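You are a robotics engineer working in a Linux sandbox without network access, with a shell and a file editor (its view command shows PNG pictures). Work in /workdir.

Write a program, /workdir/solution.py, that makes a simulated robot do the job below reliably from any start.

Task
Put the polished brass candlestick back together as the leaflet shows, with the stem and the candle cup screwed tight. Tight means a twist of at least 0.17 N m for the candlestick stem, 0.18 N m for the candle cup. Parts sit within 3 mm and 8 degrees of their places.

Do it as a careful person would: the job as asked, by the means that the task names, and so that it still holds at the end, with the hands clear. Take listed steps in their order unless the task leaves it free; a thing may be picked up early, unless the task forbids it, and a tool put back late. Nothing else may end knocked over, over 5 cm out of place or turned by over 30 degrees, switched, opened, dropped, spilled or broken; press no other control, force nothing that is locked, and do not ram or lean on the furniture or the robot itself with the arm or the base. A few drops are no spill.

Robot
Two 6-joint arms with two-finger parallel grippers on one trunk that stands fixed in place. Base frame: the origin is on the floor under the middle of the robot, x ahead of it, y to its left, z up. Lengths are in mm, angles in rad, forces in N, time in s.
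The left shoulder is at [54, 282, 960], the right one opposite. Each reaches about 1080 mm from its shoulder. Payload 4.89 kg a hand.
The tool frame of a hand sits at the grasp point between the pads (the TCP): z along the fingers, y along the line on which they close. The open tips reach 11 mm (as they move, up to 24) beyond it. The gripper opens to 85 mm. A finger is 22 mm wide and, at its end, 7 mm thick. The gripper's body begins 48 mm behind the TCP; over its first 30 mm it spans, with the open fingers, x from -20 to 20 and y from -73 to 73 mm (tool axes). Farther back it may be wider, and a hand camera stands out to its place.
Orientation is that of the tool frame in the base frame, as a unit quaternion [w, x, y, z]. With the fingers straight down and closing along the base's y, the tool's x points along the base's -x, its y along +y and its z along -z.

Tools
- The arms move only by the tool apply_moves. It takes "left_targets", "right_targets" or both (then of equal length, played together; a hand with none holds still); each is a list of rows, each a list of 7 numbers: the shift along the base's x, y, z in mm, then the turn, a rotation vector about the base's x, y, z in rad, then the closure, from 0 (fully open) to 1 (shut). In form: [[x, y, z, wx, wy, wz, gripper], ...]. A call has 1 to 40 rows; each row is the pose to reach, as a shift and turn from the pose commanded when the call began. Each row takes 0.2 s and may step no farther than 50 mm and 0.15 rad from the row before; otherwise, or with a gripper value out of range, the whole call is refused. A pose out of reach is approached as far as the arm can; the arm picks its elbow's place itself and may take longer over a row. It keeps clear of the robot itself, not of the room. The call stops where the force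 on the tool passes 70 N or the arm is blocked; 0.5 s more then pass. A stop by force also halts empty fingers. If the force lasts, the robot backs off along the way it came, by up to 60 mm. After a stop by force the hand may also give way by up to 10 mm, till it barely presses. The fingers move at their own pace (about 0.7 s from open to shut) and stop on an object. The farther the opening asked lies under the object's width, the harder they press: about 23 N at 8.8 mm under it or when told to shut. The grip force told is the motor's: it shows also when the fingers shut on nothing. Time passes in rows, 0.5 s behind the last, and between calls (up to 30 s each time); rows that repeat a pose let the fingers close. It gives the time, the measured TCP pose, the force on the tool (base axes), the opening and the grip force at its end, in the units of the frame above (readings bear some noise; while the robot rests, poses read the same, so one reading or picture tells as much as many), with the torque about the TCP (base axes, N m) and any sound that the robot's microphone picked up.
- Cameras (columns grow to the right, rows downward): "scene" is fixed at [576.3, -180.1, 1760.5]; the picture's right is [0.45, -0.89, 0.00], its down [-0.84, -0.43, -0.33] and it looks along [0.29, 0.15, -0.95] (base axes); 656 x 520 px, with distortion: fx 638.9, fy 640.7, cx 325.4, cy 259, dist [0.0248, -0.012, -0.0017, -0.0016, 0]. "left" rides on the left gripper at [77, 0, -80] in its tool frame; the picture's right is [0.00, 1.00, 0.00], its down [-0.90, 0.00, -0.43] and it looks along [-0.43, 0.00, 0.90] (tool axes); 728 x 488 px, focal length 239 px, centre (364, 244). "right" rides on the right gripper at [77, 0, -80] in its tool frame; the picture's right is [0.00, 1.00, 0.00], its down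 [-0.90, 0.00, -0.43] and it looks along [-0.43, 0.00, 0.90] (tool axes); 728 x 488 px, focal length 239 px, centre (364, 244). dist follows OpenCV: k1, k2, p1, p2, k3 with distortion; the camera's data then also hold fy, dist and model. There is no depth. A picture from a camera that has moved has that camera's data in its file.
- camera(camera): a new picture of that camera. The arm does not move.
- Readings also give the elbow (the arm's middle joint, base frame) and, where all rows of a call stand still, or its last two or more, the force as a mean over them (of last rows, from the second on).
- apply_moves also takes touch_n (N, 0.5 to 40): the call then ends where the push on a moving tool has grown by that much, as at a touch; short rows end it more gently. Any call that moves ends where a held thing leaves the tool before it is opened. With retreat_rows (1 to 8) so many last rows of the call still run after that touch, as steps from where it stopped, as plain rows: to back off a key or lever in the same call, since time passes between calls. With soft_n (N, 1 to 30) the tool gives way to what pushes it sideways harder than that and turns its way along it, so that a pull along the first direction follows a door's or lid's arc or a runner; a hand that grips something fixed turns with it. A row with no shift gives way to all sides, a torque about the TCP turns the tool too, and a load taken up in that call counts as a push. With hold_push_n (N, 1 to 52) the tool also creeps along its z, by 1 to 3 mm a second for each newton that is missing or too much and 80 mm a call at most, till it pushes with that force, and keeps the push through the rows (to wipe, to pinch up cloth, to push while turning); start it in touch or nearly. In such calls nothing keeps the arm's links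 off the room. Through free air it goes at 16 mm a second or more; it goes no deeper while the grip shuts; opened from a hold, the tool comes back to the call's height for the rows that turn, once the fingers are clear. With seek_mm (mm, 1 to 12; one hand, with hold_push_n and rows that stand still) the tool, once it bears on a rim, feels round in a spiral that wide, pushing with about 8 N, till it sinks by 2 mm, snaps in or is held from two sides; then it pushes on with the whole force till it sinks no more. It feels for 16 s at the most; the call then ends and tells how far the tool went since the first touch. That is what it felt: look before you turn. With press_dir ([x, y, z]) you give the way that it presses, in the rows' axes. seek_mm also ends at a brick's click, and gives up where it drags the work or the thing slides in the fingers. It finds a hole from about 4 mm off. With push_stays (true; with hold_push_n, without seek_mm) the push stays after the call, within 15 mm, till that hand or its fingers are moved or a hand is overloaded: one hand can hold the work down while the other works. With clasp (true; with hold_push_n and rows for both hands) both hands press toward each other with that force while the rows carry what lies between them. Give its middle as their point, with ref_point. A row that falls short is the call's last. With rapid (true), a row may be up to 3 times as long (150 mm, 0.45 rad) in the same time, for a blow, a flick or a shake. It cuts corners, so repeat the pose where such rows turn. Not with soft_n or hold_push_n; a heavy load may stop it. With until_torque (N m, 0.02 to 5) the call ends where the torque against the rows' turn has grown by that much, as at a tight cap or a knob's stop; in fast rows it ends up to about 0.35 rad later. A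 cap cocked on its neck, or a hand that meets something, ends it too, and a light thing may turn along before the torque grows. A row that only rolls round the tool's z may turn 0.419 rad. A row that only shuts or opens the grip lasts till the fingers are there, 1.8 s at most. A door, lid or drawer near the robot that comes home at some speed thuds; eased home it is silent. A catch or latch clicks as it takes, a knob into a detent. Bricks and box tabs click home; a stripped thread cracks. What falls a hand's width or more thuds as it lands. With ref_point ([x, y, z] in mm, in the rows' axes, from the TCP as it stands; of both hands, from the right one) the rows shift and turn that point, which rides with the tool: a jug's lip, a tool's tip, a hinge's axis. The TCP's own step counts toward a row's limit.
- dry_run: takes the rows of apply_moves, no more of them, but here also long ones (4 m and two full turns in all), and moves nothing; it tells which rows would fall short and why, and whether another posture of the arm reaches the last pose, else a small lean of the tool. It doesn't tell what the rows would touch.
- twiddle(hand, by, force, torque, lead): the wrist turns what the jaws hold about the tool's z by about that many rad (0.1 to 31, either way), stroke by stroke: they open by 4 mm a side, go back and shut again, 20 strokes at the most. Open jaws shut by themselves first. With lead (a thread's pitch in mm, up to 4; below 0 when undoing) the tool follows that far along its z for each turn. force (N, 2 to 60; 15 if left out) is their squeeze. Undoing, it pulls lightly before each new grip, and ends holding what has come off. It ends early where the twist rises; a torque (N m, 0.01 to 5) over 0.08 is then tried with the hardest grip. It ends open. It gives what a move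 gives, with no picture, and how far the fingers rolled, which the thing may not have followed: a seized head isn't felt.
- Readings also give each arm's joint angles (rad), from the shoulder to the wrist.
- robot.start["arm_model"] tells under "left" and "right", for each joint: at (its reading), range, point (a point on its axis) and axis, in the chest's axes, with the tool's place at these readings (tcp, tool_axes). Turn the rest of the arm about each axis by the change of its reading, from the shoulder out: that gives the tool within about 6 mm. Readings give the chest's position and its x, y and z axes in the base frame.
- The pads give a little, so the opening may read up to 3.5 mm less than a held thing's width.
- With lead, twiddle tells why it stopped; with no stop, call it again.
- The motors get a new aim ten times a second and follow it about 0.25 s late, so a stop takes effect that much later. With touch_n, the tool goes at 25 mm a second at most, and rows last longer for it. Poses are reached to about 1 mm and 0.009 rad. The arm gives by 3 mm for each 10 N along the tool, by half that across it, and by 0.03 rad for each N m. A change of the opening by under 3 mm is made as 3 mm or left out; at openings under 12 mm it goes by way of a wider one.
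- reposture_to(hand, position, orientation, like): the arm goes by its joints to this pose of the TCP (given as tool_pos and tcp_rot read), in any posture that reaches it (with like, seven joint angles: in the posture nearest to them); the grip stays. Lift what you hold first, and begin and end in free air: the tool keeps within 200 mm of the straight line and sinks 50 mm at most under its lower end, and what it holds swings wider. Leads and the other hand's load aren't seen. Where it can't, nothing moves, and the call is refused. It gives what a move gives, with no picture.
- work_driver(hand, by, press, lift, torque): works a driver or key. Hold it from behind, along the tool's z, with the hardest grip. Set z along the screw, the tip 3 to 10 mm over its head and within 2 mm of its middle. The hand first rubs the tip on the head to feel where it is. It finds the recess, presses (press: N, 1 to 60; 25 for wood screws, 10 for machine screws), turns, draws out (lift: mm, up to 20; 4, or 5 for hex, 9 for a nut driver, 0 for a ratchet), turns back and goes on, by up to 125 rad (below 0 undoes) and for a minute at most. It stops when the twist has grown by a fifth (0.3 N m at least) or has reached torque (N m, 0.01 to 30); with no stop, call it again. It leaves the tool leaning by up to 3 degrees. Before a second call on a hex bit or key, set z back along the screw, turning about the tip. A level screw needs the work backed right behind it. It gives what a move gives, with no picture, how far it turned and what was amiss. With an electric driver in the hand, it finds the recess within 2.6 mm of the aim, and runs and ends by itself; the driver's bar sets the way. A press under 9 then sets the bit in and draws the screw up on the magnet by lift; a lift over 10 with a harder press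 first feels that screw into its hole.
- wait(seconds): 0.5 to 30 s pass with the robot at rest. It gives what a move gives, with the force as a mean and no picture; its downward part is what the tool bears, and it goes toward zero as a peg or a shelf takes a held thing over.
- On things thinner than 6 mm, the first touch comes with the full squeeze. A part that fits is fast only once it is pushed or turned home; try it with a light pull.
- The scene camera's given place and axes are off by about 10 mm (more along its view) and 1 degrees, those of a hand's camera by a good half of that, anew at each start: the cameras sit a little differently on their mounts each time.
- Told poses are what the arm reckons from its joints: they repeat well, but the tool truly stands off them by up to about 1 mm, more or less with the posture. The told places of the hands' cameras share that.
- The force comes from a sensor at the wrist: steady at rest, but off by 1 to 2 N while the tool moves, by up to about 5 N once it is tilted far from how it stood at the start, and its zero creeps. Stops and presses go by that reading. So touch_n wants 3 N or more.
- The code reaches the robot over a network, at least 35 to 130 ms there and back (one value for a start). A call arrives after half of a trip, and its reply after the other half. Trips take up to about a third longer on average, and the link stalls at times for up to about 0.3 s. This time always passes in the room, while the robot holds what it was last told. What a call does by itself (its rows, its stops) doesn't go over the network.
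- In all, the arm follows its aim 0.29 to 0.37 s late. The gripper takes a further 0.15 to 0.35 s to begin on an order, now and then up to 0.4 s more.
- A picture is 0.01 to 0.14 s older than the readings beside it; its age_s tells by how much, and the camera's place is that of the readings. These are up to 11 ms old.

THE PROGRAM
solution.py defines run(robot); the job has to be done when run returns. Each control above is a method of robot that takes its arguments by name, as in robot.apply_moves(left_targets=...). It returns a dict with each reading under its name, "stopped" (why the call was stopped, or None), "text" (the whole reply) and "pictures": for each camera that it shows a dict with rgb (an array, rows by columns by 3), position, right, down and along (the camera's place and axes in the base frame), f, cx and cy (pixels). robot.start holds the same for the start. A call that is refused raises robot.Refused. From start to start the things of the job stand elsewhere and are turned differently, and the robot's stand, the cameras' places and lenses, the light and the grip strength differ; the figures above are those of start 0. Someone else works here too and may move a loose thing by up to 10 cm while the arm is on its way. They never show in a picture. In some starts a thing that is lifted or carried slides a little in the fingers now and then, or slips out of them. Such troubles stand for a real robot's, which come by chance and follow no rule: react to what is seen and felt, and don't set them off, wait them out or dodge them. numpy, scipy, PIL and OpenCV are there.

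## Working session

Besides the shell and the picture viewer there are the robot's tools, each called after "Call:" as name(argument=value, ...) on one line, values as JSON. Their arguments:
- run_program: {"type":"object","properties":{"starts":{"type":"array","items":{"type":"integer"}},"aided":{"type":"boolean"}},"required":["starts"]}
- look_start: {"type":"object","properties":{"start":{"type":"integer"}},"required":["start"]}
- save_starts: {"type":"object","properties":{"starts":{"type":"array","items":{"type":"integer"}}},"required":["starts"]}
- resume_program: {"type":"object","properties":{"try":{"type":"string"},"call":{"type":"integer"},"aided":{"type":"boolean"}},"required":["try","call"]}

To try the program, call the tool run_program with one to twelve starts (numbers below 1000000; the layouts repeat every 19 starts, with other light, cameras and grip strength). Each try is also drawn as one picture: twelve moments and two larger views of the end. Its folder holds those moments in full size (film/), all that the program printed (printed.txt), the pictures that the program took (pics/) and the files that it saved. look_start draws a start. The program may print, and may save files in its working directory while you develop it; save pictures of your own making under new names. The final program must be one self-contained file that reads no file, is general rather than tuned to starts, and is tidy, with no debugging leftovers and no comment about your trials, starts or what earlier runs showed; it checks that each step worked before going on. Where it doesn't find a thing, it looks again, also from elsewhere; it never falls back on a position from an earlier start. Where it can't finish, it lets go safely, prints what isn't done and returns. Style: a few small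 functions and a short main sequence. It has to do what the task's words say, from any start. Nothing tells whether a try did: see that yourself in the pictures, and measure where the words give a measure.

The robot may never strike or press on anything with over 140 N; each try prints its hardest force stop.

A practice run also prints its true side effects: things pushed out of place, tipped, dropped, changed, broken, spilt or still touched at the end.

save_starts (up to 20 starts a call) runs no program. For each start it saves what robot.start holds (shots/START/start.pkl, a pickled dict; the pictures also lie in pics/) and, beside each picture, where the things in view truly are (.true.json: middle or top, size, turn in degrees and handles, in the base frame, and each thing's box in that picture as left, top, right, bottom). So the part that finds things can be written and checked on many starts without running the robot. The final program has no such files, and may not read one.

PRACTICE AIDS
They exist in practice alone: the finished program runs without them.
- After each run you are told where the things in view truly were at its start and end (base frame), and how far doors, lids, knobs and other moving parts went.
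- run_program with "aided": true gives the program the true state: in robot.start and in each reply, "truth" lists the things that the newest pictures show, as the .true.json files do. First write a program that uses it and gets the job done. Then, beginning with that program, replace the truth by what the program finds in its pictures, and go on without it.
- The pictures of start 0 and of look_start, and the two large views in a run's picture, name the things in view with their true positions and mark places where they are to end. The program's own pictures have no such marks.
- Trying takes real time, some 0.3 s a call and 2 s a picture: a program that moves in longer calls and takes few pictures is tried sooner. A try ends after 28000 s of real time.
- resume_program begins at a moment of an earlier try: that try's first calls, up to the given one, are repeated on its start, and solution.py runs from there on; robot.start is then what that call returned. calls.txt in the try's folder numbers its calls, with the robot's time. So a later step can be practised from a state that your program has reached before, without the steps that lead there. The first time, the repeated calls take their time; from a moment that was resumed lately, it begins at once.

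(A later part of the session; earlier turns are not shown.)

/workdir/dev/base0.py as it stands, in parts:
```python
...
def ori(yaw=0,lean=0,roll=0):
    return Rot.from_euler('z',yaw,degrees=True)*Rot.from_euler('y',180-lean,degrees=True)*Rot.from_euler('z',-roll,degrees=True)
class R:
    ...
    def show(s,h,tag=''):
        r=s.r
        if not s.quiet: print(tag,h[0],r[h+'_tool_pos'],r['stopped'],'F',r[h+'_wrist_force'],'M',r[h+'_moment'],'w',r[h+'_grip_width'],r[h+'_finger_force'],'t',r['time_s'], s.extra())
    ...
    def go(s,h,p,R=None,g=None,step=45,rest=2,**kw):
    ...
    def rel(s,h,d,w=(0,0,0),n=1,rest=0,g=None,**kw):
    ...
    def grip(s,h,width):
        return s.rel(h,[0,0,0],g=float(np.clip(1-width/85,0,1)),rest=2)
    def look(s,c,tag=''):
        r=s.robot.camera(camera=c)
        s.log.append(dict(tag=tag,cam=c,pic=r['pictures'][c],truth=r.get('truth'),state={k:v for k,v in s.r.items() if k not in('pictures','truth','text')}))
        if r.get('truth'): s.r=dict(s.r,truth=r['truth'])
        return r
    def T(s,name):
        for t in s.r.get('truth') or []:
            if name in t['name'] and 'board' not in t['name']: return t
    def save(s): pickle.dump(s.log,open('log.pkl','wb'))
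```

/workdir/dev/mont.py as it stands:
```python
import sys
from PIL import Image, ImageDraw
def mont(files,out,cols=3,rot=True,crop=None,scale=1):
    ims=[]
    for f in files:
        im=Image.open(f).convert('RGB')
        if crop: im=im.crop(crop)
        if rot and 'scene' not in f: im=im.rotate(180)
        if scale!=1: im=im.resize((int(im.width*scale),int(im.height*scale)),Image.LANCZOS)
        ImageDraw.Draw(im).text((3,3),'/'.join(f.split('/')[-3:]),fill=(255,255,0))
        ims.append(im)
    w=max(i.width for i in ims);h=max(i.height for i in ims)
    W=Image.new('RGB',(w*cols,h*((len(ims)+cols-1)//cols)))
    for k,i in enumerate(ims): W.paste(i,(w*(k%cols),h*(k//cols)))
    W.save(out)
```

Call:
run_program(starts=[12], aided=true)

```text
start 12: the program ran to its end; ended at 158 s after 116 calls; force stops 0; side effects: none; picture: runs/004_start12/film.png
truly, at the start (base frame, mm): candlestick foot middle [811.0, -67.0, 771.0], turned 146.0 degrees; lotus collar middle [692.0, 250.0, 754.0], turned 151.0 degrees; screen bracket middle [675.0, -386.0, 760.0], turned -100.0 degrees; drip pan middle [808.0, 353.0, 753.0], turned 47.0 degrees; altar candle middle [808.0, 155.0, 790.0], turned -95.0 degrees; butterfly screen middle [804.0, -357.0, 804.0], turned -99.0 degrees; candlestick stem middle [818.0, 264.0, 799.0], turned -95.0 degrees; candle cup middle [721.0, -326.0, 765.0], turned -150.0 degrees; first candlestick board middle [755.0, 230.0, 750.0], turned -95.0 degrees; second candlestick board middle [748.0, -348.0, 753.0], turned -99.0 degrees
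truly, at the end (base frame, mm): candlestick foot middle [811.0, -67.0, 771.0], turned 146.0 degrees; lotus collar middle [664.0, 168.0, 754.0], turned 155.0 degrees; screen bracket middle [675.0, -386.0, 760.0], turned -100.0 degrees; drip pan middle [808.0, 353.0, 753.0], turned 47.0 degrees; altar candle middle [808.0, 155.0, 790.0], turned -95.0 degrees; butterfly screen middle [804.0, -357.0, 804.0], turned -99.0 degrees; candlestick stem middle [818.0, 264.0, 799.0], turned -95.0 degrees; candle cup middle [721.0, -326.0, 765.0], turned -150.0 degrees; second candlestick board middle [748.0, -348.0, 753.0], turned -99.0 degrees; first candlestick board middle [755.0, 230.0, 750.0], turned -95.0 degrees
.00 l [671.4, 249.8, 959.9] None F [-0.8, -1.7, -2.0] M [0.19, -0.17, 0.19] w 85.1 0.1 t 118.3 []
go [837.6 353.  810.7] err [ 0.  -0.1  0. ] 0.19 l [837.6, 352.9, 810.7] None F [-0.8, 1.2, 2.5] M [-0.15, -0.24, 0.04] w 85.1 0.0 t 120.8 []
go [816.  353.  817.3] err [0.3 0.1 0.6] 0.16 l [816.3, 353.1, 817.9] None F [-0.3, -0.5, 0.5] M [0.08, -0.05, 0.01] w 85.1 0.1 t 122.8 []
go [805.5 350.9 817.7] err [ 0.1  0.2 -0.9] 0.27 l [805.6, 351.1, 816.8] None F [-0.1, -0.2, -0.1] M [0.01, 0.01, 0.04] w 85.1 0.0 t 125.4 []
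go [805.5 355.1 817.7] err [0.2 0.3 0.4] 0.16 l [805.7, 355.4, 818.1] None F [-0.5, -1.3, 0.1] M [0.16, -0.06, 0.06] w 85.1 0.1 t 128.8 []
go [788.1 353.  814.7] err [-0.3 -0.2 -0.2] 0.12 l [787.8, 352.8, 814.5] None F [-0.4, -1.4, -1.3] M [0.17, -0.08, 0.17] w 85.1 0.1 t 131.4 []
go [787.8 352.8 960. ] err [0.2 0.3 0.3] 0.11 l [788.0, 353.1, 960.3] None F [-0.8, -2.1, -1.8] M [0.23, -0.17, 0.19] w 85.1 0.1 t 133.6 []
go [808.8 264.  909.4] err [-0.7 -0.4 -0.1] 0.28 l [808.1, 263.6, 909.3] None F [0.4, -0.4, 0.9] M [0.05, 0.06, 0.01] w 85.1 0.1 t 135.6 []
go [782.2 264.  893.2] err [ 0.3 -0.1  0.3] 0.27 l [782.5, 263.9, 893.5] None F [-0.5, -1.7, -0.9] M [0.22, -0.07, 0.15] w 85.1 0.2 t 137.7 []
go [765.3 239.4 891.3] err [-0.2  0.4 -0.2] 0.27 l [765.1, 239.8, 891.1] None F [-0.4, -0.8, -1.6] M [0.13, -0.1, 0.14] w 85.1 0.1 t 139.9 []
go [765.3 288.6 891.3] err [ 0.1 -0.6 -0.4] 0.23 l [765.4, 288.0, 890.9] None F [-0.7, -3.2, -0.8] M [0.37, -0.11, 0.31] w 85.1 0.0 t 142.7 []
go [765.4 288.  960. ] err [ 0.1 -0.2  0.1] 0.16 l [765.5, 287.8, 960.1] None F [-1.0, -1.7, -1.7] M [0.14, -0.17, 0.22] w 85.1 0.0 t 144.5 []
go [798.8 155.  900.4] err [-0.1  0.2  0.3] 0.26 l [798.7, 155.2, 900.7] None F [-0.4, -0.2, 0.7] M [0.02, -0.04, 0.01] w 85.1 0.1 t 146.7 []
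go [772.2 155.  884.2] err [0.3 0.8 0.3] 0.18 l [772.5, 155.8, 884.5] None F [0.2, -1.3, -0.9] M [0.16, 0.03, 0.13] w 85.1 0.1 t 148.9 []
go [755.3 130.4 882.3] err [ 0.4 -0.7 -0.3] 0.22 l [755.7, 129.7, 882.0] None F [-0.5, -0.7, -1.8] M [0.11, -0.11, 0.12] w 85.1 0.1 t 151.1 []
go [755.3 179.6 882.3] err [-0.4  0.2 -0.1] 0.54 l [754.9, 179.8, 882.2] None F [-1.1, -2.3, -0.8] M [0.25, -0.14, 0.26] w 85.1 0.0 t 153.9 []
go [754.9 179.8 960. ] err [-0.5 -0.2  0.1] 0.00 l [754.4, 179.6, 960.1] None F [-0.8, -2.2, -1.0] M [0.22, -0.12, 0.26] w 85.1 0.1 t 155.8 []
go [ 600  350 1000] err [ 0.   0.  -0.2] 0.53 l [600.0, 350.0, 999.8] None F [0.2, -0.6, 0.0] M [0.08, 0.03, 0.02] w 85.1 0.1 t 158.2 []
```

```bash
cd /workdir/dev; cat > cal0.py <<'E'
import numpy as np, cv2, pickle, itertools
from scipy.spatial.transform import Rotation as Rot
from scipy.optimize import least_squares
def told(p):
    M=np.array([p['right'],p['down'],p['along']]).T
    u,_,vt=np.linalg.svd(M); return np.array(p['position']),u@vt
def corr(p,d):
    c,M=told(p); return c+M@d[:3], M@Rot.from_rotvec(d[3:]).as_matrix()
def feats(p):
    g=cv2.cvtColor(p['rgb'],cv2.COLOR_RGB2GRAY)
    m=cv2.erode((cv2.GaussianBlur(g,(0,0),2)>55).astype(np.uint8),np.ones((9,9)))
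    k,d=cv2.SIFT_create(contrastThreshold=0.015,enable_precise_upscale=True).detectAndCompute(g,m)
    uv=np.array([x.pt for x in k])
    return uv,d
def rays(p,uv,off=0.0): return np.c_[(uv[:,0]+off-p['cx'])/p['f'],(uv[:,1]+off-p['cy'])/p['f'],np.ones(len(uv))]
def epi(pa,pb,a,b,d):
    ca,Ma=corr(pa,d); cb,Mb=corr(pb,d); t=cb-ca
    A=a@Ma.T;B=b@Mb.T
    na=np.cross(t,B)@Ma; nb=np.cross(t,A)@Mb
    return pa['f']*np.einsum('ij,ij->i',np.cross(t,B),A)/np.sqrt((na[:,:2]**2).sum(1)+(nb[:,:2]**2).sum(1))
def calib(pics,off=0.5,verbose=True,F=None):
    F=F or [feats(p) for p in pics]; P=[]
    for i,j in itertools.combinations(range(len(pics)),2):
        ms=cv2.BFMatcher().knnMatch(F[i][1],F[j][1],k=2)
        ms=[m for m,n in ms if m.distance<0.75*n.distance]
        if len(ms)<8: continue
        a=rays(pics[i],F[i][0][[m.queryIdx for m in ms]],off); b=rays(pics[j],F[j][0][[m.trainIdx for m in ms]],off)
        ok=(np.abs(epi(pics[i],pics[j],a,b,np.zeros(6)))<10)
        if ok.sum()>5: P.append((i,j,a[ok],b[ok]))
    sc=np.array([1,1,1,.002,.002,.002])
    def res(x): return np.concatenate([epi(pics[i],pics[j],a,b,x*sc) for i,j,a,b in P]+[x/10])
    x=np.zeros(6)
    for fs in (2,0.5): r=least_squares(res,x,loss='cauchy',f_scale=fs); x=r.x
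    if verbose: print('n',len(r.fun),'pairs',len(P),'med',np.median(abs(r.fun)).round(3),'t',x[:3].round(2),'deg',np.degrees(x[3:]*.002).round(2))
    return x*sc
if __name__=='__main__':
    L=pickle.load(open('../runs/004_start12/log.pkl','rb'))
    D={}
    for h in ('left','right'):
        pics=[l['pic'] for l in L if l['cam']==h and l['tag']=='cal']
        for off in (0,0.5): calib(pics,off)
        calib(pics[:4]); calib(pics[4:]); calib(pics[::2])
        pics=[l['pic'] for l in L if l['cam']==h]
        calib(pics,0)
        D[h]=calib(pics)
        l=[l for l in L if l['cam']==h]
        o=[]
        for x in l:
            q=x['state'][h+'_tcp_rot'];Rt=Rot.from_quat([q[1],q[2],q[3],q[0]]);c,M=told(x['pic'])
            o.append([*Rt.inv().apply(c-x['state'][h+'_tool_pos']),*(Rt.inv().as_matrix()@M)[:,2]])
        print(np.mean(o,0).round(4),np.std(o,0).round(4))
    pickle.dump(D,open('cal12.pkl','wb'))
E
time python3 cal0.py
```

```text
n 906 pairs 25 med 0.398 t [-1.75  5.17 -7.62] deg [ 0.12 -0.03  0.7 ]
n 905 pairs 25 med 0.384 t [-2.63  4.02 -6.61] deg [ 0.15 -0.05  0.64]
n 212 pairs 6 med 0.525 t [-2.59  2.34  0.87] deg [ 0.06 -0.12  0.58]
n 118 pairs 5 med 0.56 t [-2.08  4.26 -3.02] deg [ 0.21 -0.16  0.82]
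n 161 pairs 4 med 0.38 t [-2.08  3.22 -6.28] deg [ 0.08 -0.07  0.68]
n 3894 pairs 186 med 0.535 t [-2.08  4.18 -7.2 ] deg [ 0.08 -0.02  0.67]
n 3885 pairs 186 med 0.539 t [-2.56  3.88 -7.08] deg [ 0.14 -0.06  0.65]
[ 7.74633e+01 -7.74500e-01 -7.93193e+01 -4.30100e-01  3.00000e-04
  9.02800e-01] [4.103e-01 4.071e-01 2.605e-01 5.000e-04 9.000e-04 2.000e-04]
n 652 pairs 27 med 0.555 t [-5.99  5.44 -0.81] deg [-0.1  -0.12  0.04]
n 651 pairs 27 med 0.547 t [-6.67  4.22 -0.6 ] deg [-0.09 -0.15  0.05]
n 125 pairs 6 med 0.726 t [ 3.09 -3.   12.72] deg [-0.11  0.02 -0.99]
n 169 pairs 6 med 0.406 t [-2.53  4.95 -6.52] deg [-0.09 -0.6   0.32]
n 129 pairs 6 med 0.476 t [-6.55  4.61 -1.91] deg [-0.01 -0.17 -0.02]
n 2942 pairs 193 med 0.753 t [-6.09  5.07 -1.82] deg [-0.13 -0.11  0.04]
n 2925 pairs 191 med 0.742 t [-6.37  4.85 -1.88] deg [-0.05 -0.17  0.05]
[ 7.73379e+01 -2.38900e-01 -8.03203e+01 -4.29700e-01  4.00000e-04
  9.03000e-01] [0.2483 0.3348 0.2111 0.0008 0.0008 0.0004]
real	0m32.056s
user	0m49.783s
sys	0m1.484s
```

```bash
cd /workdir/dev; cat > cal1.py <<'E'
from cal0 import *
L=pickle.load(open('../runs/004_start12/log.pkl','rb'))
for h in ('left','right'):
    pics=[l['pic'] for l in L if l['cam']==h]
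    F=[feats(p) for p in pics]; print([len(f[0]) for f in F])
    d0=pickle.load(open('cal12.pkl','rb'))[h]
    P=[]
    for i,j in itertools.combinations(range(len(pics)),2):
        ms=cv2.BFMatcher().knnMatch(F[i][1],F[j][1],k=2)
        ms=[m for m,n in ms if m.distance<0.7*n.distance]
        if len(ms)<8: continue
        a=rays(pics[i],F[i][0][[m.queryIdx for m in ms]],.5); b=rays(pics[j],F[j][0][[m.trainIdx for m in ms]],.5)
        ok=(np.abs(epi(pics[i],pics[j],a,b,d0))<4)
        if ok.sum()>8: P.append((i,j,a[ok],b[ok]))
    I=np.concatenate([[i]*len(a) for i,j,a,b in P]);J=np.concatenate([[j]*len(a) for i,j,a,b in P])
    A0=np.concatenate([p[2] for p in P]);B0=np.concatenate([p[3] for p in P])
    C=np.array([told(p)[0] for p in pics]);M=np.array([told(p)[1] for p in pics]);n=len(pics)
    def res(x,intr,per):
        d=x[:6]; k=x[6:11]*intr; e=x[11:].reshape(n,6)*per
        def und(a):
            u=(a[:,:2]+k[:2]/239)*(1+k[2]/100); r2=(u**2).sum(1,keepdims=True)
            return np.c_[u*(1+k[3]/100*r2+k[4]/100*r2*r2),np.ones(len(u))]
        c=C+M@d[:3]+e[:,:3]; m=Rot.from_rotvec(np.radians(e[:,3:]*.2)).as_matrix()@M@Rot.from_rotvec(np.radians(d[3:]*.2)).as_matrix()
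        A=np.einsum('nij,nj->ni',m[I],und(A0));B=np.einsum('nij,nj->ni',m[J],und(B0));t=c[J]-c[I]
        na=np.einsum('ni,nij->nj',np.cross(t,B),m[I]);nb=np.einsum('ni,nij->nj',np.cross(t,A),m[J])
        r=239*np.einsum('ij,ij->i',np.cross(t,B),A)/np.sqrt((na[:,:2]**2).sum(1)+(nb[:,:2]**2).sum(1))
        return np.r_[r,x[:11]/30,x[11:]*0.4]
    for intr,per in ((0,0),(1,0),(0,1),(1,1)):
        r=least_squares(res,np.zeros(11+6*n),args=(intr,per),loss='soft_l1',f_scale=.4,max_nfev=25)
        x=r.x;print(h,intr,per,'med',np.median(abs(r.fun[:len(I)])).round(3),x[:3].round(2),(x[3:6]*.2).round(2),x[6:11].round(2),'per',x[11:].reshape(n,6).std(0).round(2))
E
time python3 cal1.py; cat ../runs/004_start12/pics/00[24]_right.json
```

```text
[926, 1126, 987, 1351, 1433, 1148, 894, 1204, 258, 281, 579, 392, 570, 484, 413, 411, 318, 567, 707, 850, 816, 903, 574, 725, 935, 984]
left 0 0 med 0.259 [-2.44  3.73 -7.38] [ 0.13 -0.06  0.67] [0. 0. 0. 0. 0.] per [0. 0. 0. 0. 0. 0.]
left 1 0 med 0.261 [-2.36  3.66 -7.63] [ 0.15 -0.05  0.67] [-0.1   0.13 -0.17  0.12 -0.03] per [0. 0. 0. 0. 0. 0.]
left 0 1 med 0.247 [-2.64  3.82 -6.76] [ 0.11 -0.07  0.69] [0. 0. 0. 0. 0.] per [0.86 1.18 0.63 0.41 0.51 0.86]
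left 1 1 med 0.245 [-2.83  3.66 -7.09] [ 0.19 -0.05  0.67] [ 0.14  0.45 -0.2  -0.14 -0.  ] per [0.83 1.2  0.62 0.44 0.62 0.88]
[763, 850, 784, 942, 1333, 1236, 1012, 977, 269, 294, 450, 434, 568, 356, 520, 548, 553, 304, 325, 416, 422, 635, 571, 797, 686, 930]
right 0 0 med 0.36 [-6.48  5.11 -1.6 ] [-0.04 -0.17  0.05] [0. 0. 0. 0. 0.] per [0. 0. 0. 0. 0. 0.]
right 1 0 med 0.359 [-6.41  4.97 -1.63] [-0.01 -0.15  0.05] [-0.16  0.31 -0.13  0.11 -0.02] per [0. 0. 0. 0. 0. 0.]
right 0 1 med 0.322 [-6.6   4.58  0.08] [-0.   -0.26  0.03] [-0.  0. -0.  0. -0.] per [0.82 0.87 0.83 0.55 0.7  0.73]
right 1 1 med 0.309 [-6.4   3.82 -0.33] [ 0.16 -0.26  0.03] [-0.09  0.95 -0.78 -0.05 -0.07] per [0.8  0.92 0.9  0.63 0.9  0.74]
{"position": [575.6, -348.6, 1043.0], "right": [-0.0001, 1.0, 0.0003], "down": [0.9032, 0.0, 0.4293], "along": [0.4293, 0.0003, -0.9032], "f": 238.7, "cx": 364.0, "cy": 244.0, "age_s": 0.024}{"position": [713.6, -348.2, 1075.3], "right": [-0.0004, 1.0, -0.0009], "down": [0.9999, 0.0004, 0.012], "along": [0.012, -0.0009, -0.9999], "f": 238.7, "cx": 364.0, "cy": 244.0, "age_s": 0.032}
real	0m20.499s
user	0m36.239s
sys	0m0.657s
```

```bash
cd /workdir/dev; python3 -c "
import cv2,numpy as np
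im=cv2.imread('../runs/003_start0/pics/021_right.png')[230:]
im=(255*(im/255.)**0.55).astype(np.uint8)
im=cv2.resize(im,None,fx=2.7,fy=2.7,interpolation=cv2.INTER_CUBIC)
im2=cv2.imread('../runs/003_start0/pics/030_left.png')[230:]
im2=(255*(im2/255.)**0.55).astype(np.uint8)
im2=cv2.resize(im2,None,fx=2.7,fy=2.7,interpolation=cv2.INTER_CUBIC)
cv2.imwrite('/tmp/a.png',np.vstack([im,im2]))"
```

```text
(no output)
```

View /tmp/a.png

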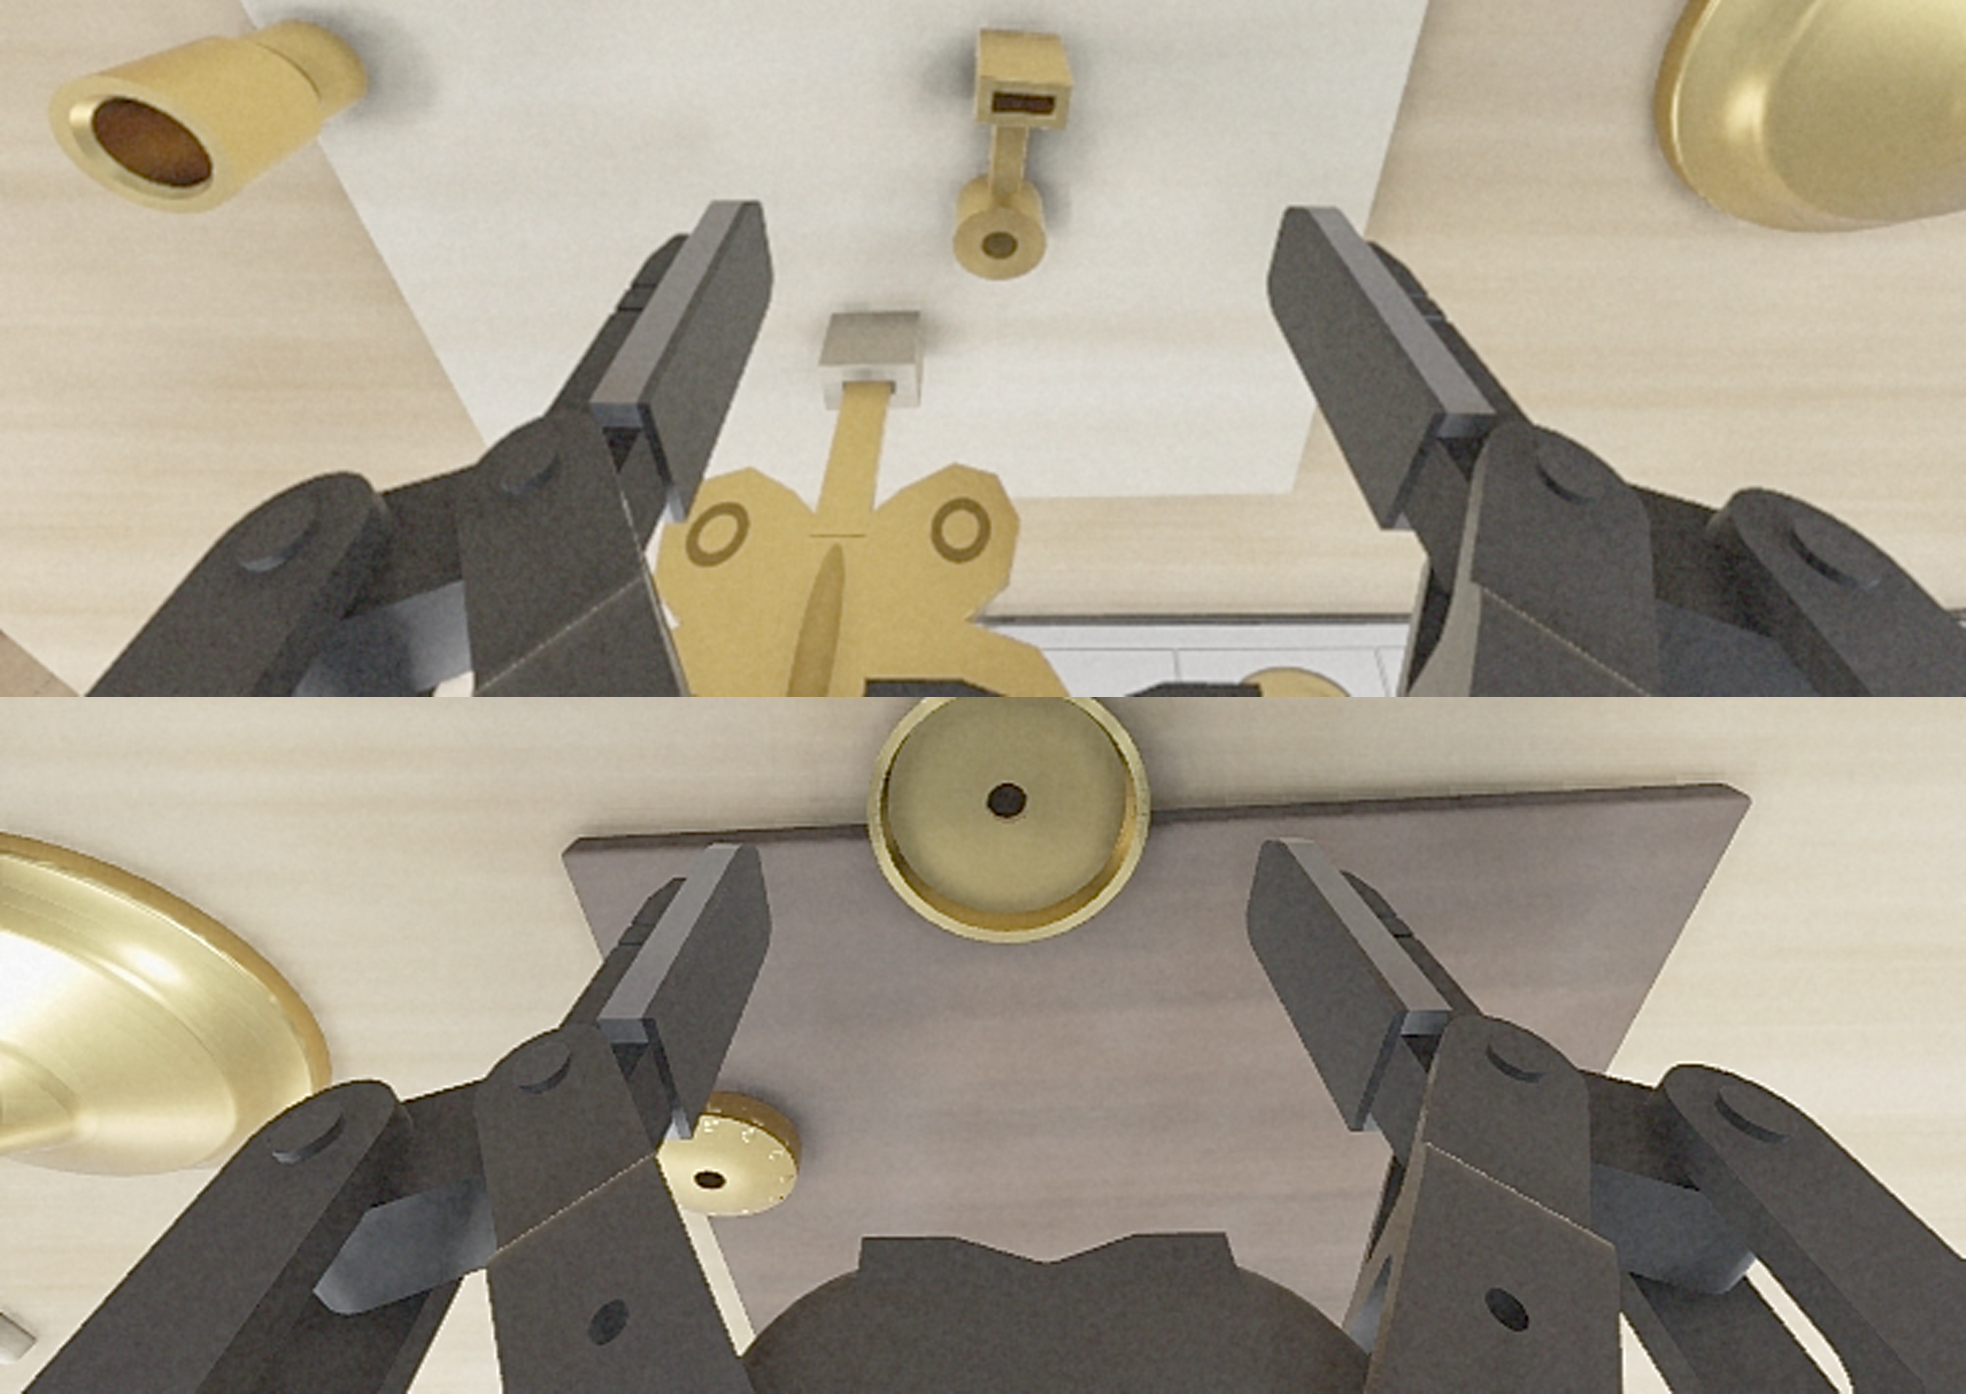

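```bash
cd /workdir/dev; cat > rect.py <<'E'
from cal0 import *
L=pickle.load(open('../runs/004_start12/log.pkl','rb')); D=pickle.load(open('cal12.pkl','rb'))
def proj(p,d,X):
    c,M=corr(p,d); q=(X-c)@M
    return np.stack([p['f']*q[...,0]/q[...,2]+p['cx']-.5,p['f']*q[...,1]/q[...,2]+p['cy']-.5],-1)
def rect(l,o,ex,ey,xr,yr,s,grid=10):
    xs=np.arange(xr[0]*s,xr[1]*s)/s; ys=np.arange(yr[1]*s,yr[0]*s,-1)/s
    X=o+xs[None,:,None]*ex+ys[:,None,None]*ey
    uv=proj(l['pic'],D[l['cam']],X).astype(np.float32)
    im=cv2.remap(l['pic']['rgb'],uv[...,0],uv[...,1],cv2.INTER_CUBIC)[...,::-1].copy()
    ov=im.copy()
    for x in range(int(np.ceil(xr[0]/grid))*grid,xr[1],grid):
        cv2.line(ov,(int((x-xr[0])*s),0),(int((x-xr[0])*s),im.shape[0]),(255,0,0),1); cv2.putText(im,str(x),(int((x-xr[0])*s),12),0,.4,(0,0,255))
    for y in range(int(np.ceil(yr[0]/grid))*grid,yr[1],grid):
        cv2.line(ov,(0,int((yr[1]-y)*s)),(im.shape[1],int((yr[1]-y)*s)),(255,0,0),1); cv2.putText(im,str(y),(0,int((yr[1]-y)*s)),0,.4,(0,0,255))
    return cv2.addWeighted(im,.75,ov,.25,0)
def tr(l,n): return [t for t in l['truth'] if t['name']==n][0]
def side(n,k,xr,yr,s,tag=None):
    l=[l for l in L if l['tag']==(tag or n)][k]; t=tr(l,n); o=np.array([*t['centre'][:2],t['foot_top_z'][0]])
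    v=o-corr(l['pic'],D[l['cam']])[0]; v[2]=0; v/=np.linalg.norm(v)
    return rect(l,o,np.array([v[1],-v[0],0]),np.array([0,0,1.]),xr,yr,s)
def hs(ims):
    H=max(i.shape[0] for i in ims); return np.hstack([np.pad(i,((0,H-i.shape[0]),(0,4),(0,0))) for i in ims])
def vs(ims):
    H=max(i.shape[1] for i in ims); return np.vstack([np.pad(i,((0,4),(0,H-i.shape[1]),(0,0))) for i in ims])
if __name__=='__main__':
    a=hs([side('candlestick foot',4,(-70,70),(-25,75),7),side('candlestick stem',2,(-20,20),(-15,110),7),side('altar candle',2,(-22,22),(-15,95),7),side('candle cup',4,(-20,20),(-15,55),9)])
    l=[l for l in L if l['tag']=='butterfly screen'][1]; t=tr(l,'butterfly screen'); y=np.radians(t['yaw'])
    ex=np.array([np.cos(y),np.sin(y),0]); n=np.array([-ex[1],ex[0],0]); ez=np.array([0,0,1])*np.cos(.07)-n*np.sin(.07)
    bf=rect(l,np.array(t['centre'])-56.5*ez-n*1.5,ex,ez,(-58,58),(-5,118),5)
    b=hs([bf,side('drip pan',4,(-32,32),(-20,35),9),side('candle cup',1,(-20,20),(-20,55),8),side('lotus collar',4,(-26,26),(-20,35),9,'lotus collar') ])
    cv2.imwrite('/tmp/a.png',vs([a,b]))
E
python3 rect.py
```

```text
(no output)
```

View /tmp/a.png

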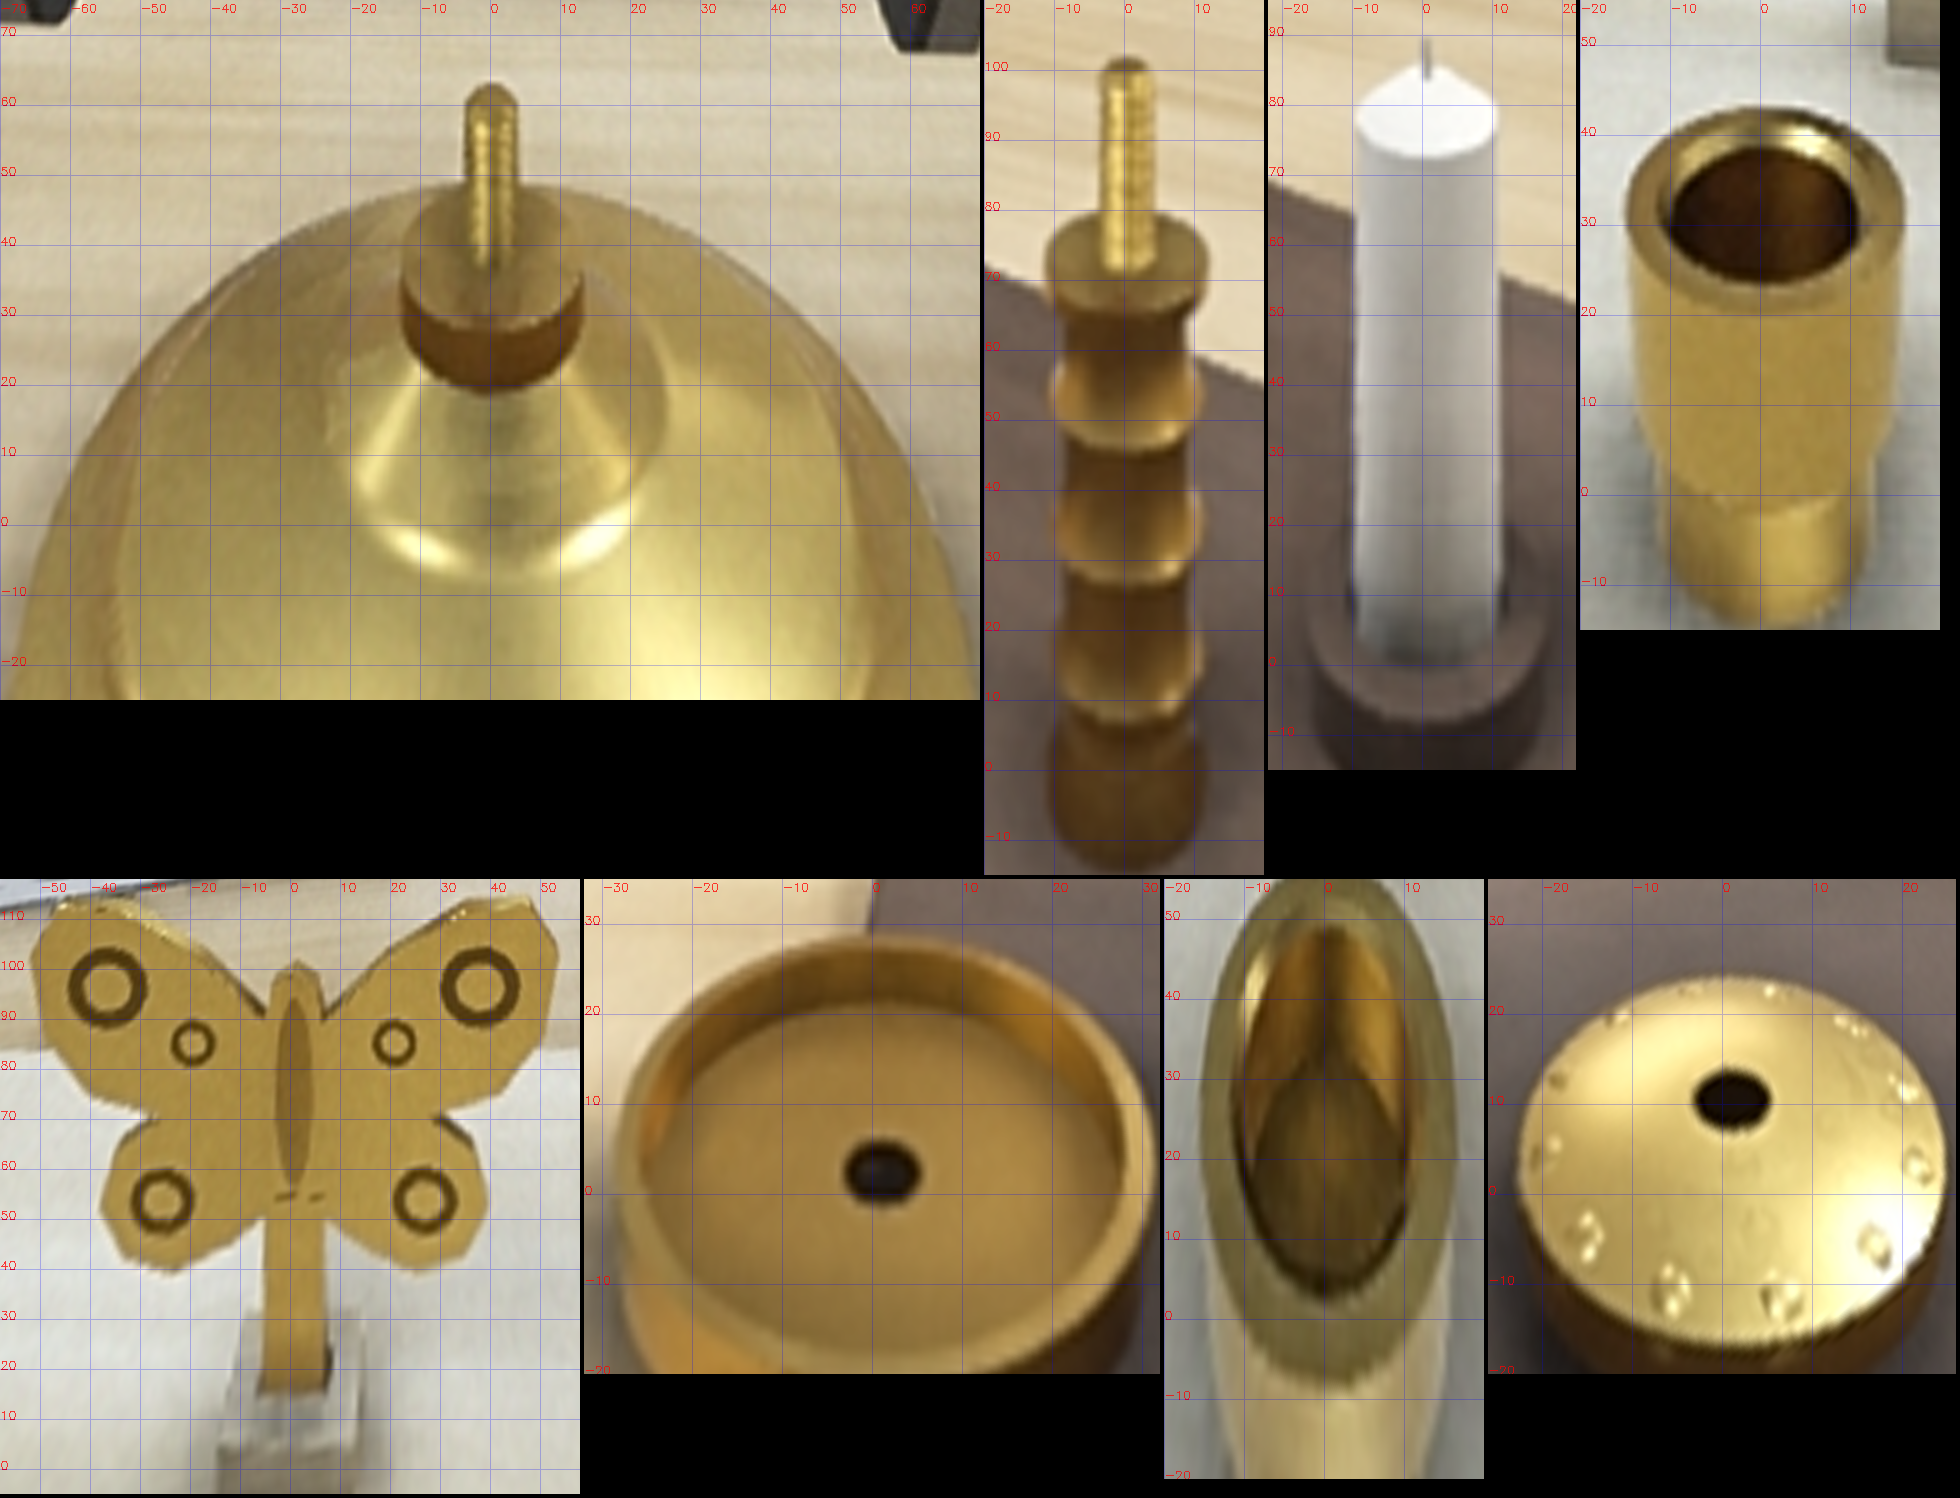

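```bash
cd /workdir; cat >> dev/base0.py <<'E'
def tip(w): return 11+np.sqrt(57.15**2-(w/2-4.9)**2)-43.0
def aim(b,h,target,dist,yaw,lean,tag,roll=0):
    R_=ori(yaw,lean,roll)
    cam=np.array(target)-dist*R_.apply([-0.431,0,0.902])
    p=cam-R_.apply([77,0,-80])
    b.go(h,p,R_); b.look(h,tag)
def tt(b,*ns):
    for n in ns:
        t=b.T(n); print('   T',n,t and (t['centre'],t['yaw'],t['tilt'],t['foot_top_z']))
def pick(b,h,name,z,w,yaw=0,up=900,off=(0,0),close=0):
    t=b.T(name); c=np.array(t['centre'][:2])+off
    b.go(h,[*c,up],ori(yaw),g=max(0,1-(w+24)/85)); b.look(h,name)
    t=b.T(name); c=np.array(t['centre'][:2])+off
    b.go(h,[*c,z+40],ori(yaw))
    t=b.T(name); c=np.array(t['centre'][:2])+off
    b.go(h,[*c,z],ori(yaw),step=15)
    b.grip(h,close); tt(b,name)
    b.rel(h,[0,0,30],n=3,rest=1)
    b.go(h,[*c,up],ori(yaw)); b.look(h,'held '+name); tt(b,name)
E
cat dev/base0.py > solution.py; cat >> solution.py <<'E'
def run(robot):
    b=R(robot)
    f=np.array(b.T('foot')['centre'][:2])
    b.go('right',[f[0]-20,f[1]-200,980],ori(90,30))
    b.go('right',[f[0],f[1]-110,850],ori(90,45)); b.look('right','foot')
    pick(b,'left','collar',749.5+tip(46),46)
    b.go('left',[*f,900],ori(0))
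    b.go('left',[*f,802+6+23.7],ori(0)); b.look('right','over');b.look('left','over'); tt(b,'collar','foot')
    b.rel('left',[0,0,-32],n=16,touch_n=5); tt(b,'collar','foot'); b.look('right','on')
    b.grip('left',66); b.rel('left',[0,0,100],n=3); b.look('left','collar on'); tt(b,'collar','foot')
    pick(b,'left','stem',748+65,24)
    b.go('left',[*f,920],ori(0))
    b.go('left',[*f,802+6+65],ori(0)); b.look('right','over');b.look('left','over'); tt(b,'stem','foot')
    b.rel('left',[0,0,-20],n=10,touch_n=5); tt(b,'stem','foot'); b.look('right','on')
    for k in range(3):
        b.r=robot.twiddle(hand='left',by=6.3,force=15,torque=0.22,lead=1.25); b.show('left','twiddle'); b.look('right','tw'); tt(b,'stem','foot','collar')
    b.save()
E
```

```text
(no output)
```

Call:
run_program(starts=[13], aided=true)

```text
start 13: the program ran to its end; ended at 127 s after 40 calls; force stops 0; side effects: cs screen is still touched; picture: runs/005_start13/film.png
truly, at the start (base frame, mm): candlestick foot middle [744.0, -35.0, 771.0], turned 120.0 degrees; lotus collar middle [695.0, 342.0, 754.0], turned -122.0 degrees; screen bracket middle [638.0, -297.0, 760.0], turned -77.0 degrees; drip pan middle [613.0, 348.0, 753.0], turned 105.0 degrees; altar candle middle [778.0, 206.0, 790.0], turned -84.0 degrees; butterfly screen middle [751.0, -335.0, 804.0], turned -90.0 degrees; candlestick stem middle [767.0, 315.0, 799.0], turned -84.0 degrees; candle cup middle [703.0, -357.0, 765.0], turned -84.0 degrees; second candlestick board middle [694.0, -335.0, 753.0], turned -90.0 degrees; first candlestick board middle [711.0, 269.0, 750.0], turned -84.0 degrees
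truly, at the end (base frame, mm): candlestick foot middle [744.0, -35.0, 771.0], turned 120.0 degrees; lotus collar middle [744.0, -35.0, 786.0], turned -122.0 degrees; screen bracket middle [638.0, -297.0, 760.0], turned -77.0 degrees; drip pan middle [613.0, 348.0, 753.0], turned 105.0 degrees; altar candle middle [778.0, 206.0, 790.0], turned -84.0 degrees; butterfly screen middle [750.0, -335.0, 804.0], turned -90.0 degrees; candlestick stem middle [744.0, -35.0, 844.0], turned -82.0 degrees; candle cup middle [703.0, -357.0, 765.0], turned -85.0 degrees; second candlestick board middle [694.0, -335.0, 753.0], turned -90.0 degrees; candlestick leaflet middle [1016.0, -10.0, 873.0], turned -88.0 degrees; first candlestick board middle [711.0, 269.0, 750.0], turned -84.0 degrees
] 0.11 l [766.7, 314.5, 813.3] None F [-0.3, 0.3, 0.5] M [-0.02, -0.03, 0.02] w 48.5 0.1 t 36.0 []
rel [0. 0. 0.] {} l [766.7, 314.5, 813.4] None F [-0.1, 0.2, 0.4] M [-0.07, -0.03, 0.02] w 23.3 22.1 t 38.0 []
   T stem ([767.0, 315.0, 799.0], -84.0, 0, [748.0, 850.0])
rel [ 0.  0. 30.] {} l [766.6, 314.6, 842.8] None F [0.1, 0.5, -2.2] M [-0.08, 0.01, -0.01] w 23.3 21.7 t 39.5 []
go [767. 315. 900.] err [0.5 0.8 0.5] 0.11 l [767.5, 315.8, 900.5] None F [-0.1, 0.2, -2.5] M [-0.02, -0.02, 0.0] w 23.3 22.2 t 41.1 []
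   T stem ([767.0, 316.0, 886.0], -84.0, 0, [835.0, 937.0])
go [744. -35. 920.] err [ 0.4 -0.2  0.1] 0.11 l [744.4, -35.2, 920.1] None F [-0.1, 0.6, -2.1] M [-0.08, -0.01, 0.02] w 23.3 21.7 t 44.0 []
go [744. -35. 873.] err [-0.1 -0.1 -0.3] 0.11 l [743.9, -35.1, 872.7] None F [0.0, -0.1, -1.1] M [0.0, -0.01, 0.0] w 23.3 21.4 t 45.6 []
   T stem ([744.0, -35.0, 858.0], -84.0, 0, [807.0, 910.0])
   T foot ([744.0, -35.0, 771.0], 120.0, 0, [740.0, 802.0])
rel [  0.   0. -20.] {'touch_n': 5} l [744.2, -35.3, 862.2] stopped in row 9 (left hand): the force on the tool changed by as much as was asked; the commanded pose now lies on the row's line, as far along as the tool got F [0.8, 0.1, 0.8] M [-0.03, 0.01, 0.0] w 23.3 21.6 t 48.2 ["stopped in row 9 (left hand): the force on the tool changed by as much as was asked; the commanded pose now lies on the row's line, as far along as the tool got"]
   T stem ([744.0, -35.0, 848.0], -84.0, 0, [797.0, 899.0])
   T foot ([744.0, -35.0, 771.0], 120.0, 0, [740.0, 802.0])
twiddle l [744.0, -35.1, 861.0] None F [-0.4, 0.1, 0.0] M [-0.01, -0.06, 0.02] w 35.3 0.0 t 68.3 ['fingers rolled: 6.283', 'strokes: 3']
   T stem ([744.0, -35.0, 847.0], -83.0, 0, [796.0, 898.0])
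   T foot ([744.0, -35.0, 771.0], 120.0, 0, [740.0, 802.0])
   T collar ([744.0, -35.0, 786.0], -122.0, 0, [780.0, 792.0])
twiddle l [743.7, -35.2, 860.4] None F [-0.1, -0.3, 0.4] M [0.06, -0.02, 0.02] w 35.3 0.1 t 97.8 ['fingers rolled: 6.283', 'strokes: 3']
   T stem ([744.0, -35.0, 845.0], -83.0, 0, [794.0, 896.0])
   T foot ([744.0, -35.0, 771.0], 120.0, 0, [740.0, 802.0])
   T collar ([744.0, -35.0, 786.0], -122.0, 0, [780.0, 792.0])
twiddle l [744.7, -35.3, 859.0] None F [0.2, 0.2, 0.1] M [-0.03, 0.01, 0.01] w 35.3 0.0 t 126.5 ['fingers rolled: 6.283', 'strokes: 3']
   T stem ([744.0, -35.0, 844.0], -82.0, 0, [793.0, 895.0])
   T foot ([744.0, -35.0, 771.0], 120.0, 0, [740.0, 802.0])
   T collar ([744.0, -35.0, 786.0], -122.0, 0, [780.0, 792.0])
```

```bash
cd /workdir; cut -c1-210 runs/005_start13/printed.txt | head -24; cd dev; python3 -c "
from mont import *
import glob
F=sorted(glob.glob('../runs/005_start13/pics/*.png'))[3:]
print([f[-13:] for f in F])
mont(F[:12],'/tmp/a.png',4,crop=(200,130,528,430),scale=1.5)"
```

```text
go [ 724. -235.  980.] err [ 0.  -0.1 -0.2] 0.34 r [724.0, -235.1, 979.8] None F [-2.6, -2.4, -1.5] M [0.38, -0.31, -0.17] w 85.2 0.0 t 3.6 []
go [ 744. -145.  850.] err [0.2 0.9 1.3] 0.91 r [744.2, -144.1, 851.3] None F [-4.2, -2.2, 0.2] M [0.17, -0.4, -0.41] w 85.2 0.1 t 5.6 []
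go [695. 342. 900.] err [-0.1  0.  -0.3] 0.11 l [694.9, 342.0, 899.7] None F [-0.7, 0.0, 0.5] M [0.01, -0.1, 0.01] w 70.3 0.0 t 7.9 []
go [695.  342.  811.7] err [-0.4 -0.1 -0. ] 0.11 l [694.6, 341.9, 811.7] None F [-0.1, -0.2, 0.3] M [0.03, -0.03, 0.01] w 70.3 0.1 t 9.6 []
go [695.  342.  771.7] err [ 0.6 -0.3  0.7] 0.00 l [695.6, 341.7, 772.4] None F [-0.1, 0.2, 0.3] M [-0.02, -0.02, 0.02] w 70.3 0.0 t 11.4 []
rel [0. 0. 0.] {} l [695.5, 341.7, 772.4] None F [0.1, -0.1, 0.2] M [0.01, -0.02, 0.01] w 46.1 22.1 t 13.9 []
   T collar ([695.0, 342.0, 754.0], -122.0, 0, [748.0, 760.0])
rel [ 0.  0. 30.] {} l [695.0, 342.0, 801.9] None F [0.3, -0.1, -1.9] M [0.01, 0.03, 0.01] w 46.1 21.8 t 15.5 []
go [695. 342. 900.] err [ 0.2 -0.1  0. ] 0.00 l [695.2, 341.9, 900.0] None F [0.4, -0.1, -2.0] M [0.01, 0.05, 0.0] w 46.1 21.9 t 17.3 []
   T collar ([694.0, 342.0, 882.0], -122.0, 0, [876.0, 888.0])
go [744. -35. 900.] err [0.1 0.4 0.3] 0.00 l [744.1, -34.6, 900.3] None F [0.2, 0.6, -1.2] M [-0.08, 0.04, 0.0] w 46.1 21.6 t 20.4 []
go [744.  -35.  831.7] err [ 0.2 -0.1 -0.3] 0.36 l [744.2, -35.1, 831.4] None F [-0.1, 0.1, -0.8] M [-0.02, -0.04, 0.02] w 46.1 21.7 t 22.0 []
   T collar ([743.0, -35.0, 813.0], -122.0, 0, [807.0, 819.0])
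   T foot ([744.0, -35.0, 771.0], 120.0, 0, [740.0, 802.0])
rel [  0.   0. -32.] {'touch_n': 5} l [744.4, -35.0, 804.2] stopped in row 16 (left hand): the force on the tool changed by as much as was asked; the commanded pose now lies on the row's line, as far along as t
   T collar ([744.0, -35.0, 786.0], -122.0, 0, [780.0, 792.0])
   T foot ([744.0, -35.0, 771.0], 120.0, 0, [740.0, 802.0])
rel [0. 0. 0.] {} l [744.4, -35.0, 804.3] None F [0.1, -0.1, 0.3] M [0.03, -0.01, 0.0] w 66.5 0.1 t 28.2 []
rel [  0.   0. 100.] {} l [744.2, -34.9, 904.1] None F [-0.3, -0.3, -0.6] M [0.04, -0.03, -0.01] w 66.5 0.0 t 29.5 []
   T collar ([744.0, -35.0, 786.0], -122.0, 0, [780.0, 792.0])
   T foot ([744.0, -35.0, 771.0], 120.0, 0, [740.0, 802.0])
go [767. 315. 900.] err [ 0.1 -0.2  0. ] 0.26 l [767.1, 314.8, 900.0] None F [0.4, -0.4, -0.1] M [0.06, 0.04, 0.0] w 48.5 0.1 t 32.5 []
go [767. 315. 853.] err [ 0.  -0.3 -0.2] 0.36 l [767.0, 314.7, 852.8] None F [0.1, 0.0, 0.5] M [0.0, 0.0, 0.02] w 48.5 0.1 t 34.2 []
go [767. 315. 813.] err [-0.3 -0.5  0.3] 0.11 l [766.7, 314.5, 813.3] None F [-0.3, 0.3, 0.5] M [-0.02, -0.03, 0.02] w 48.5 0.1 t 36.0 []
['004_right.png', '/006_left.png', '/014_left.png', '017_right.png', '/018_left.png', '021_right.png', '/024_left.png', '/027_left.png', '/034_left.png', '038_right.png', '/039_left.png', '041_right.png', '044_right.png', '047_right.png', '050_right.png']
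```

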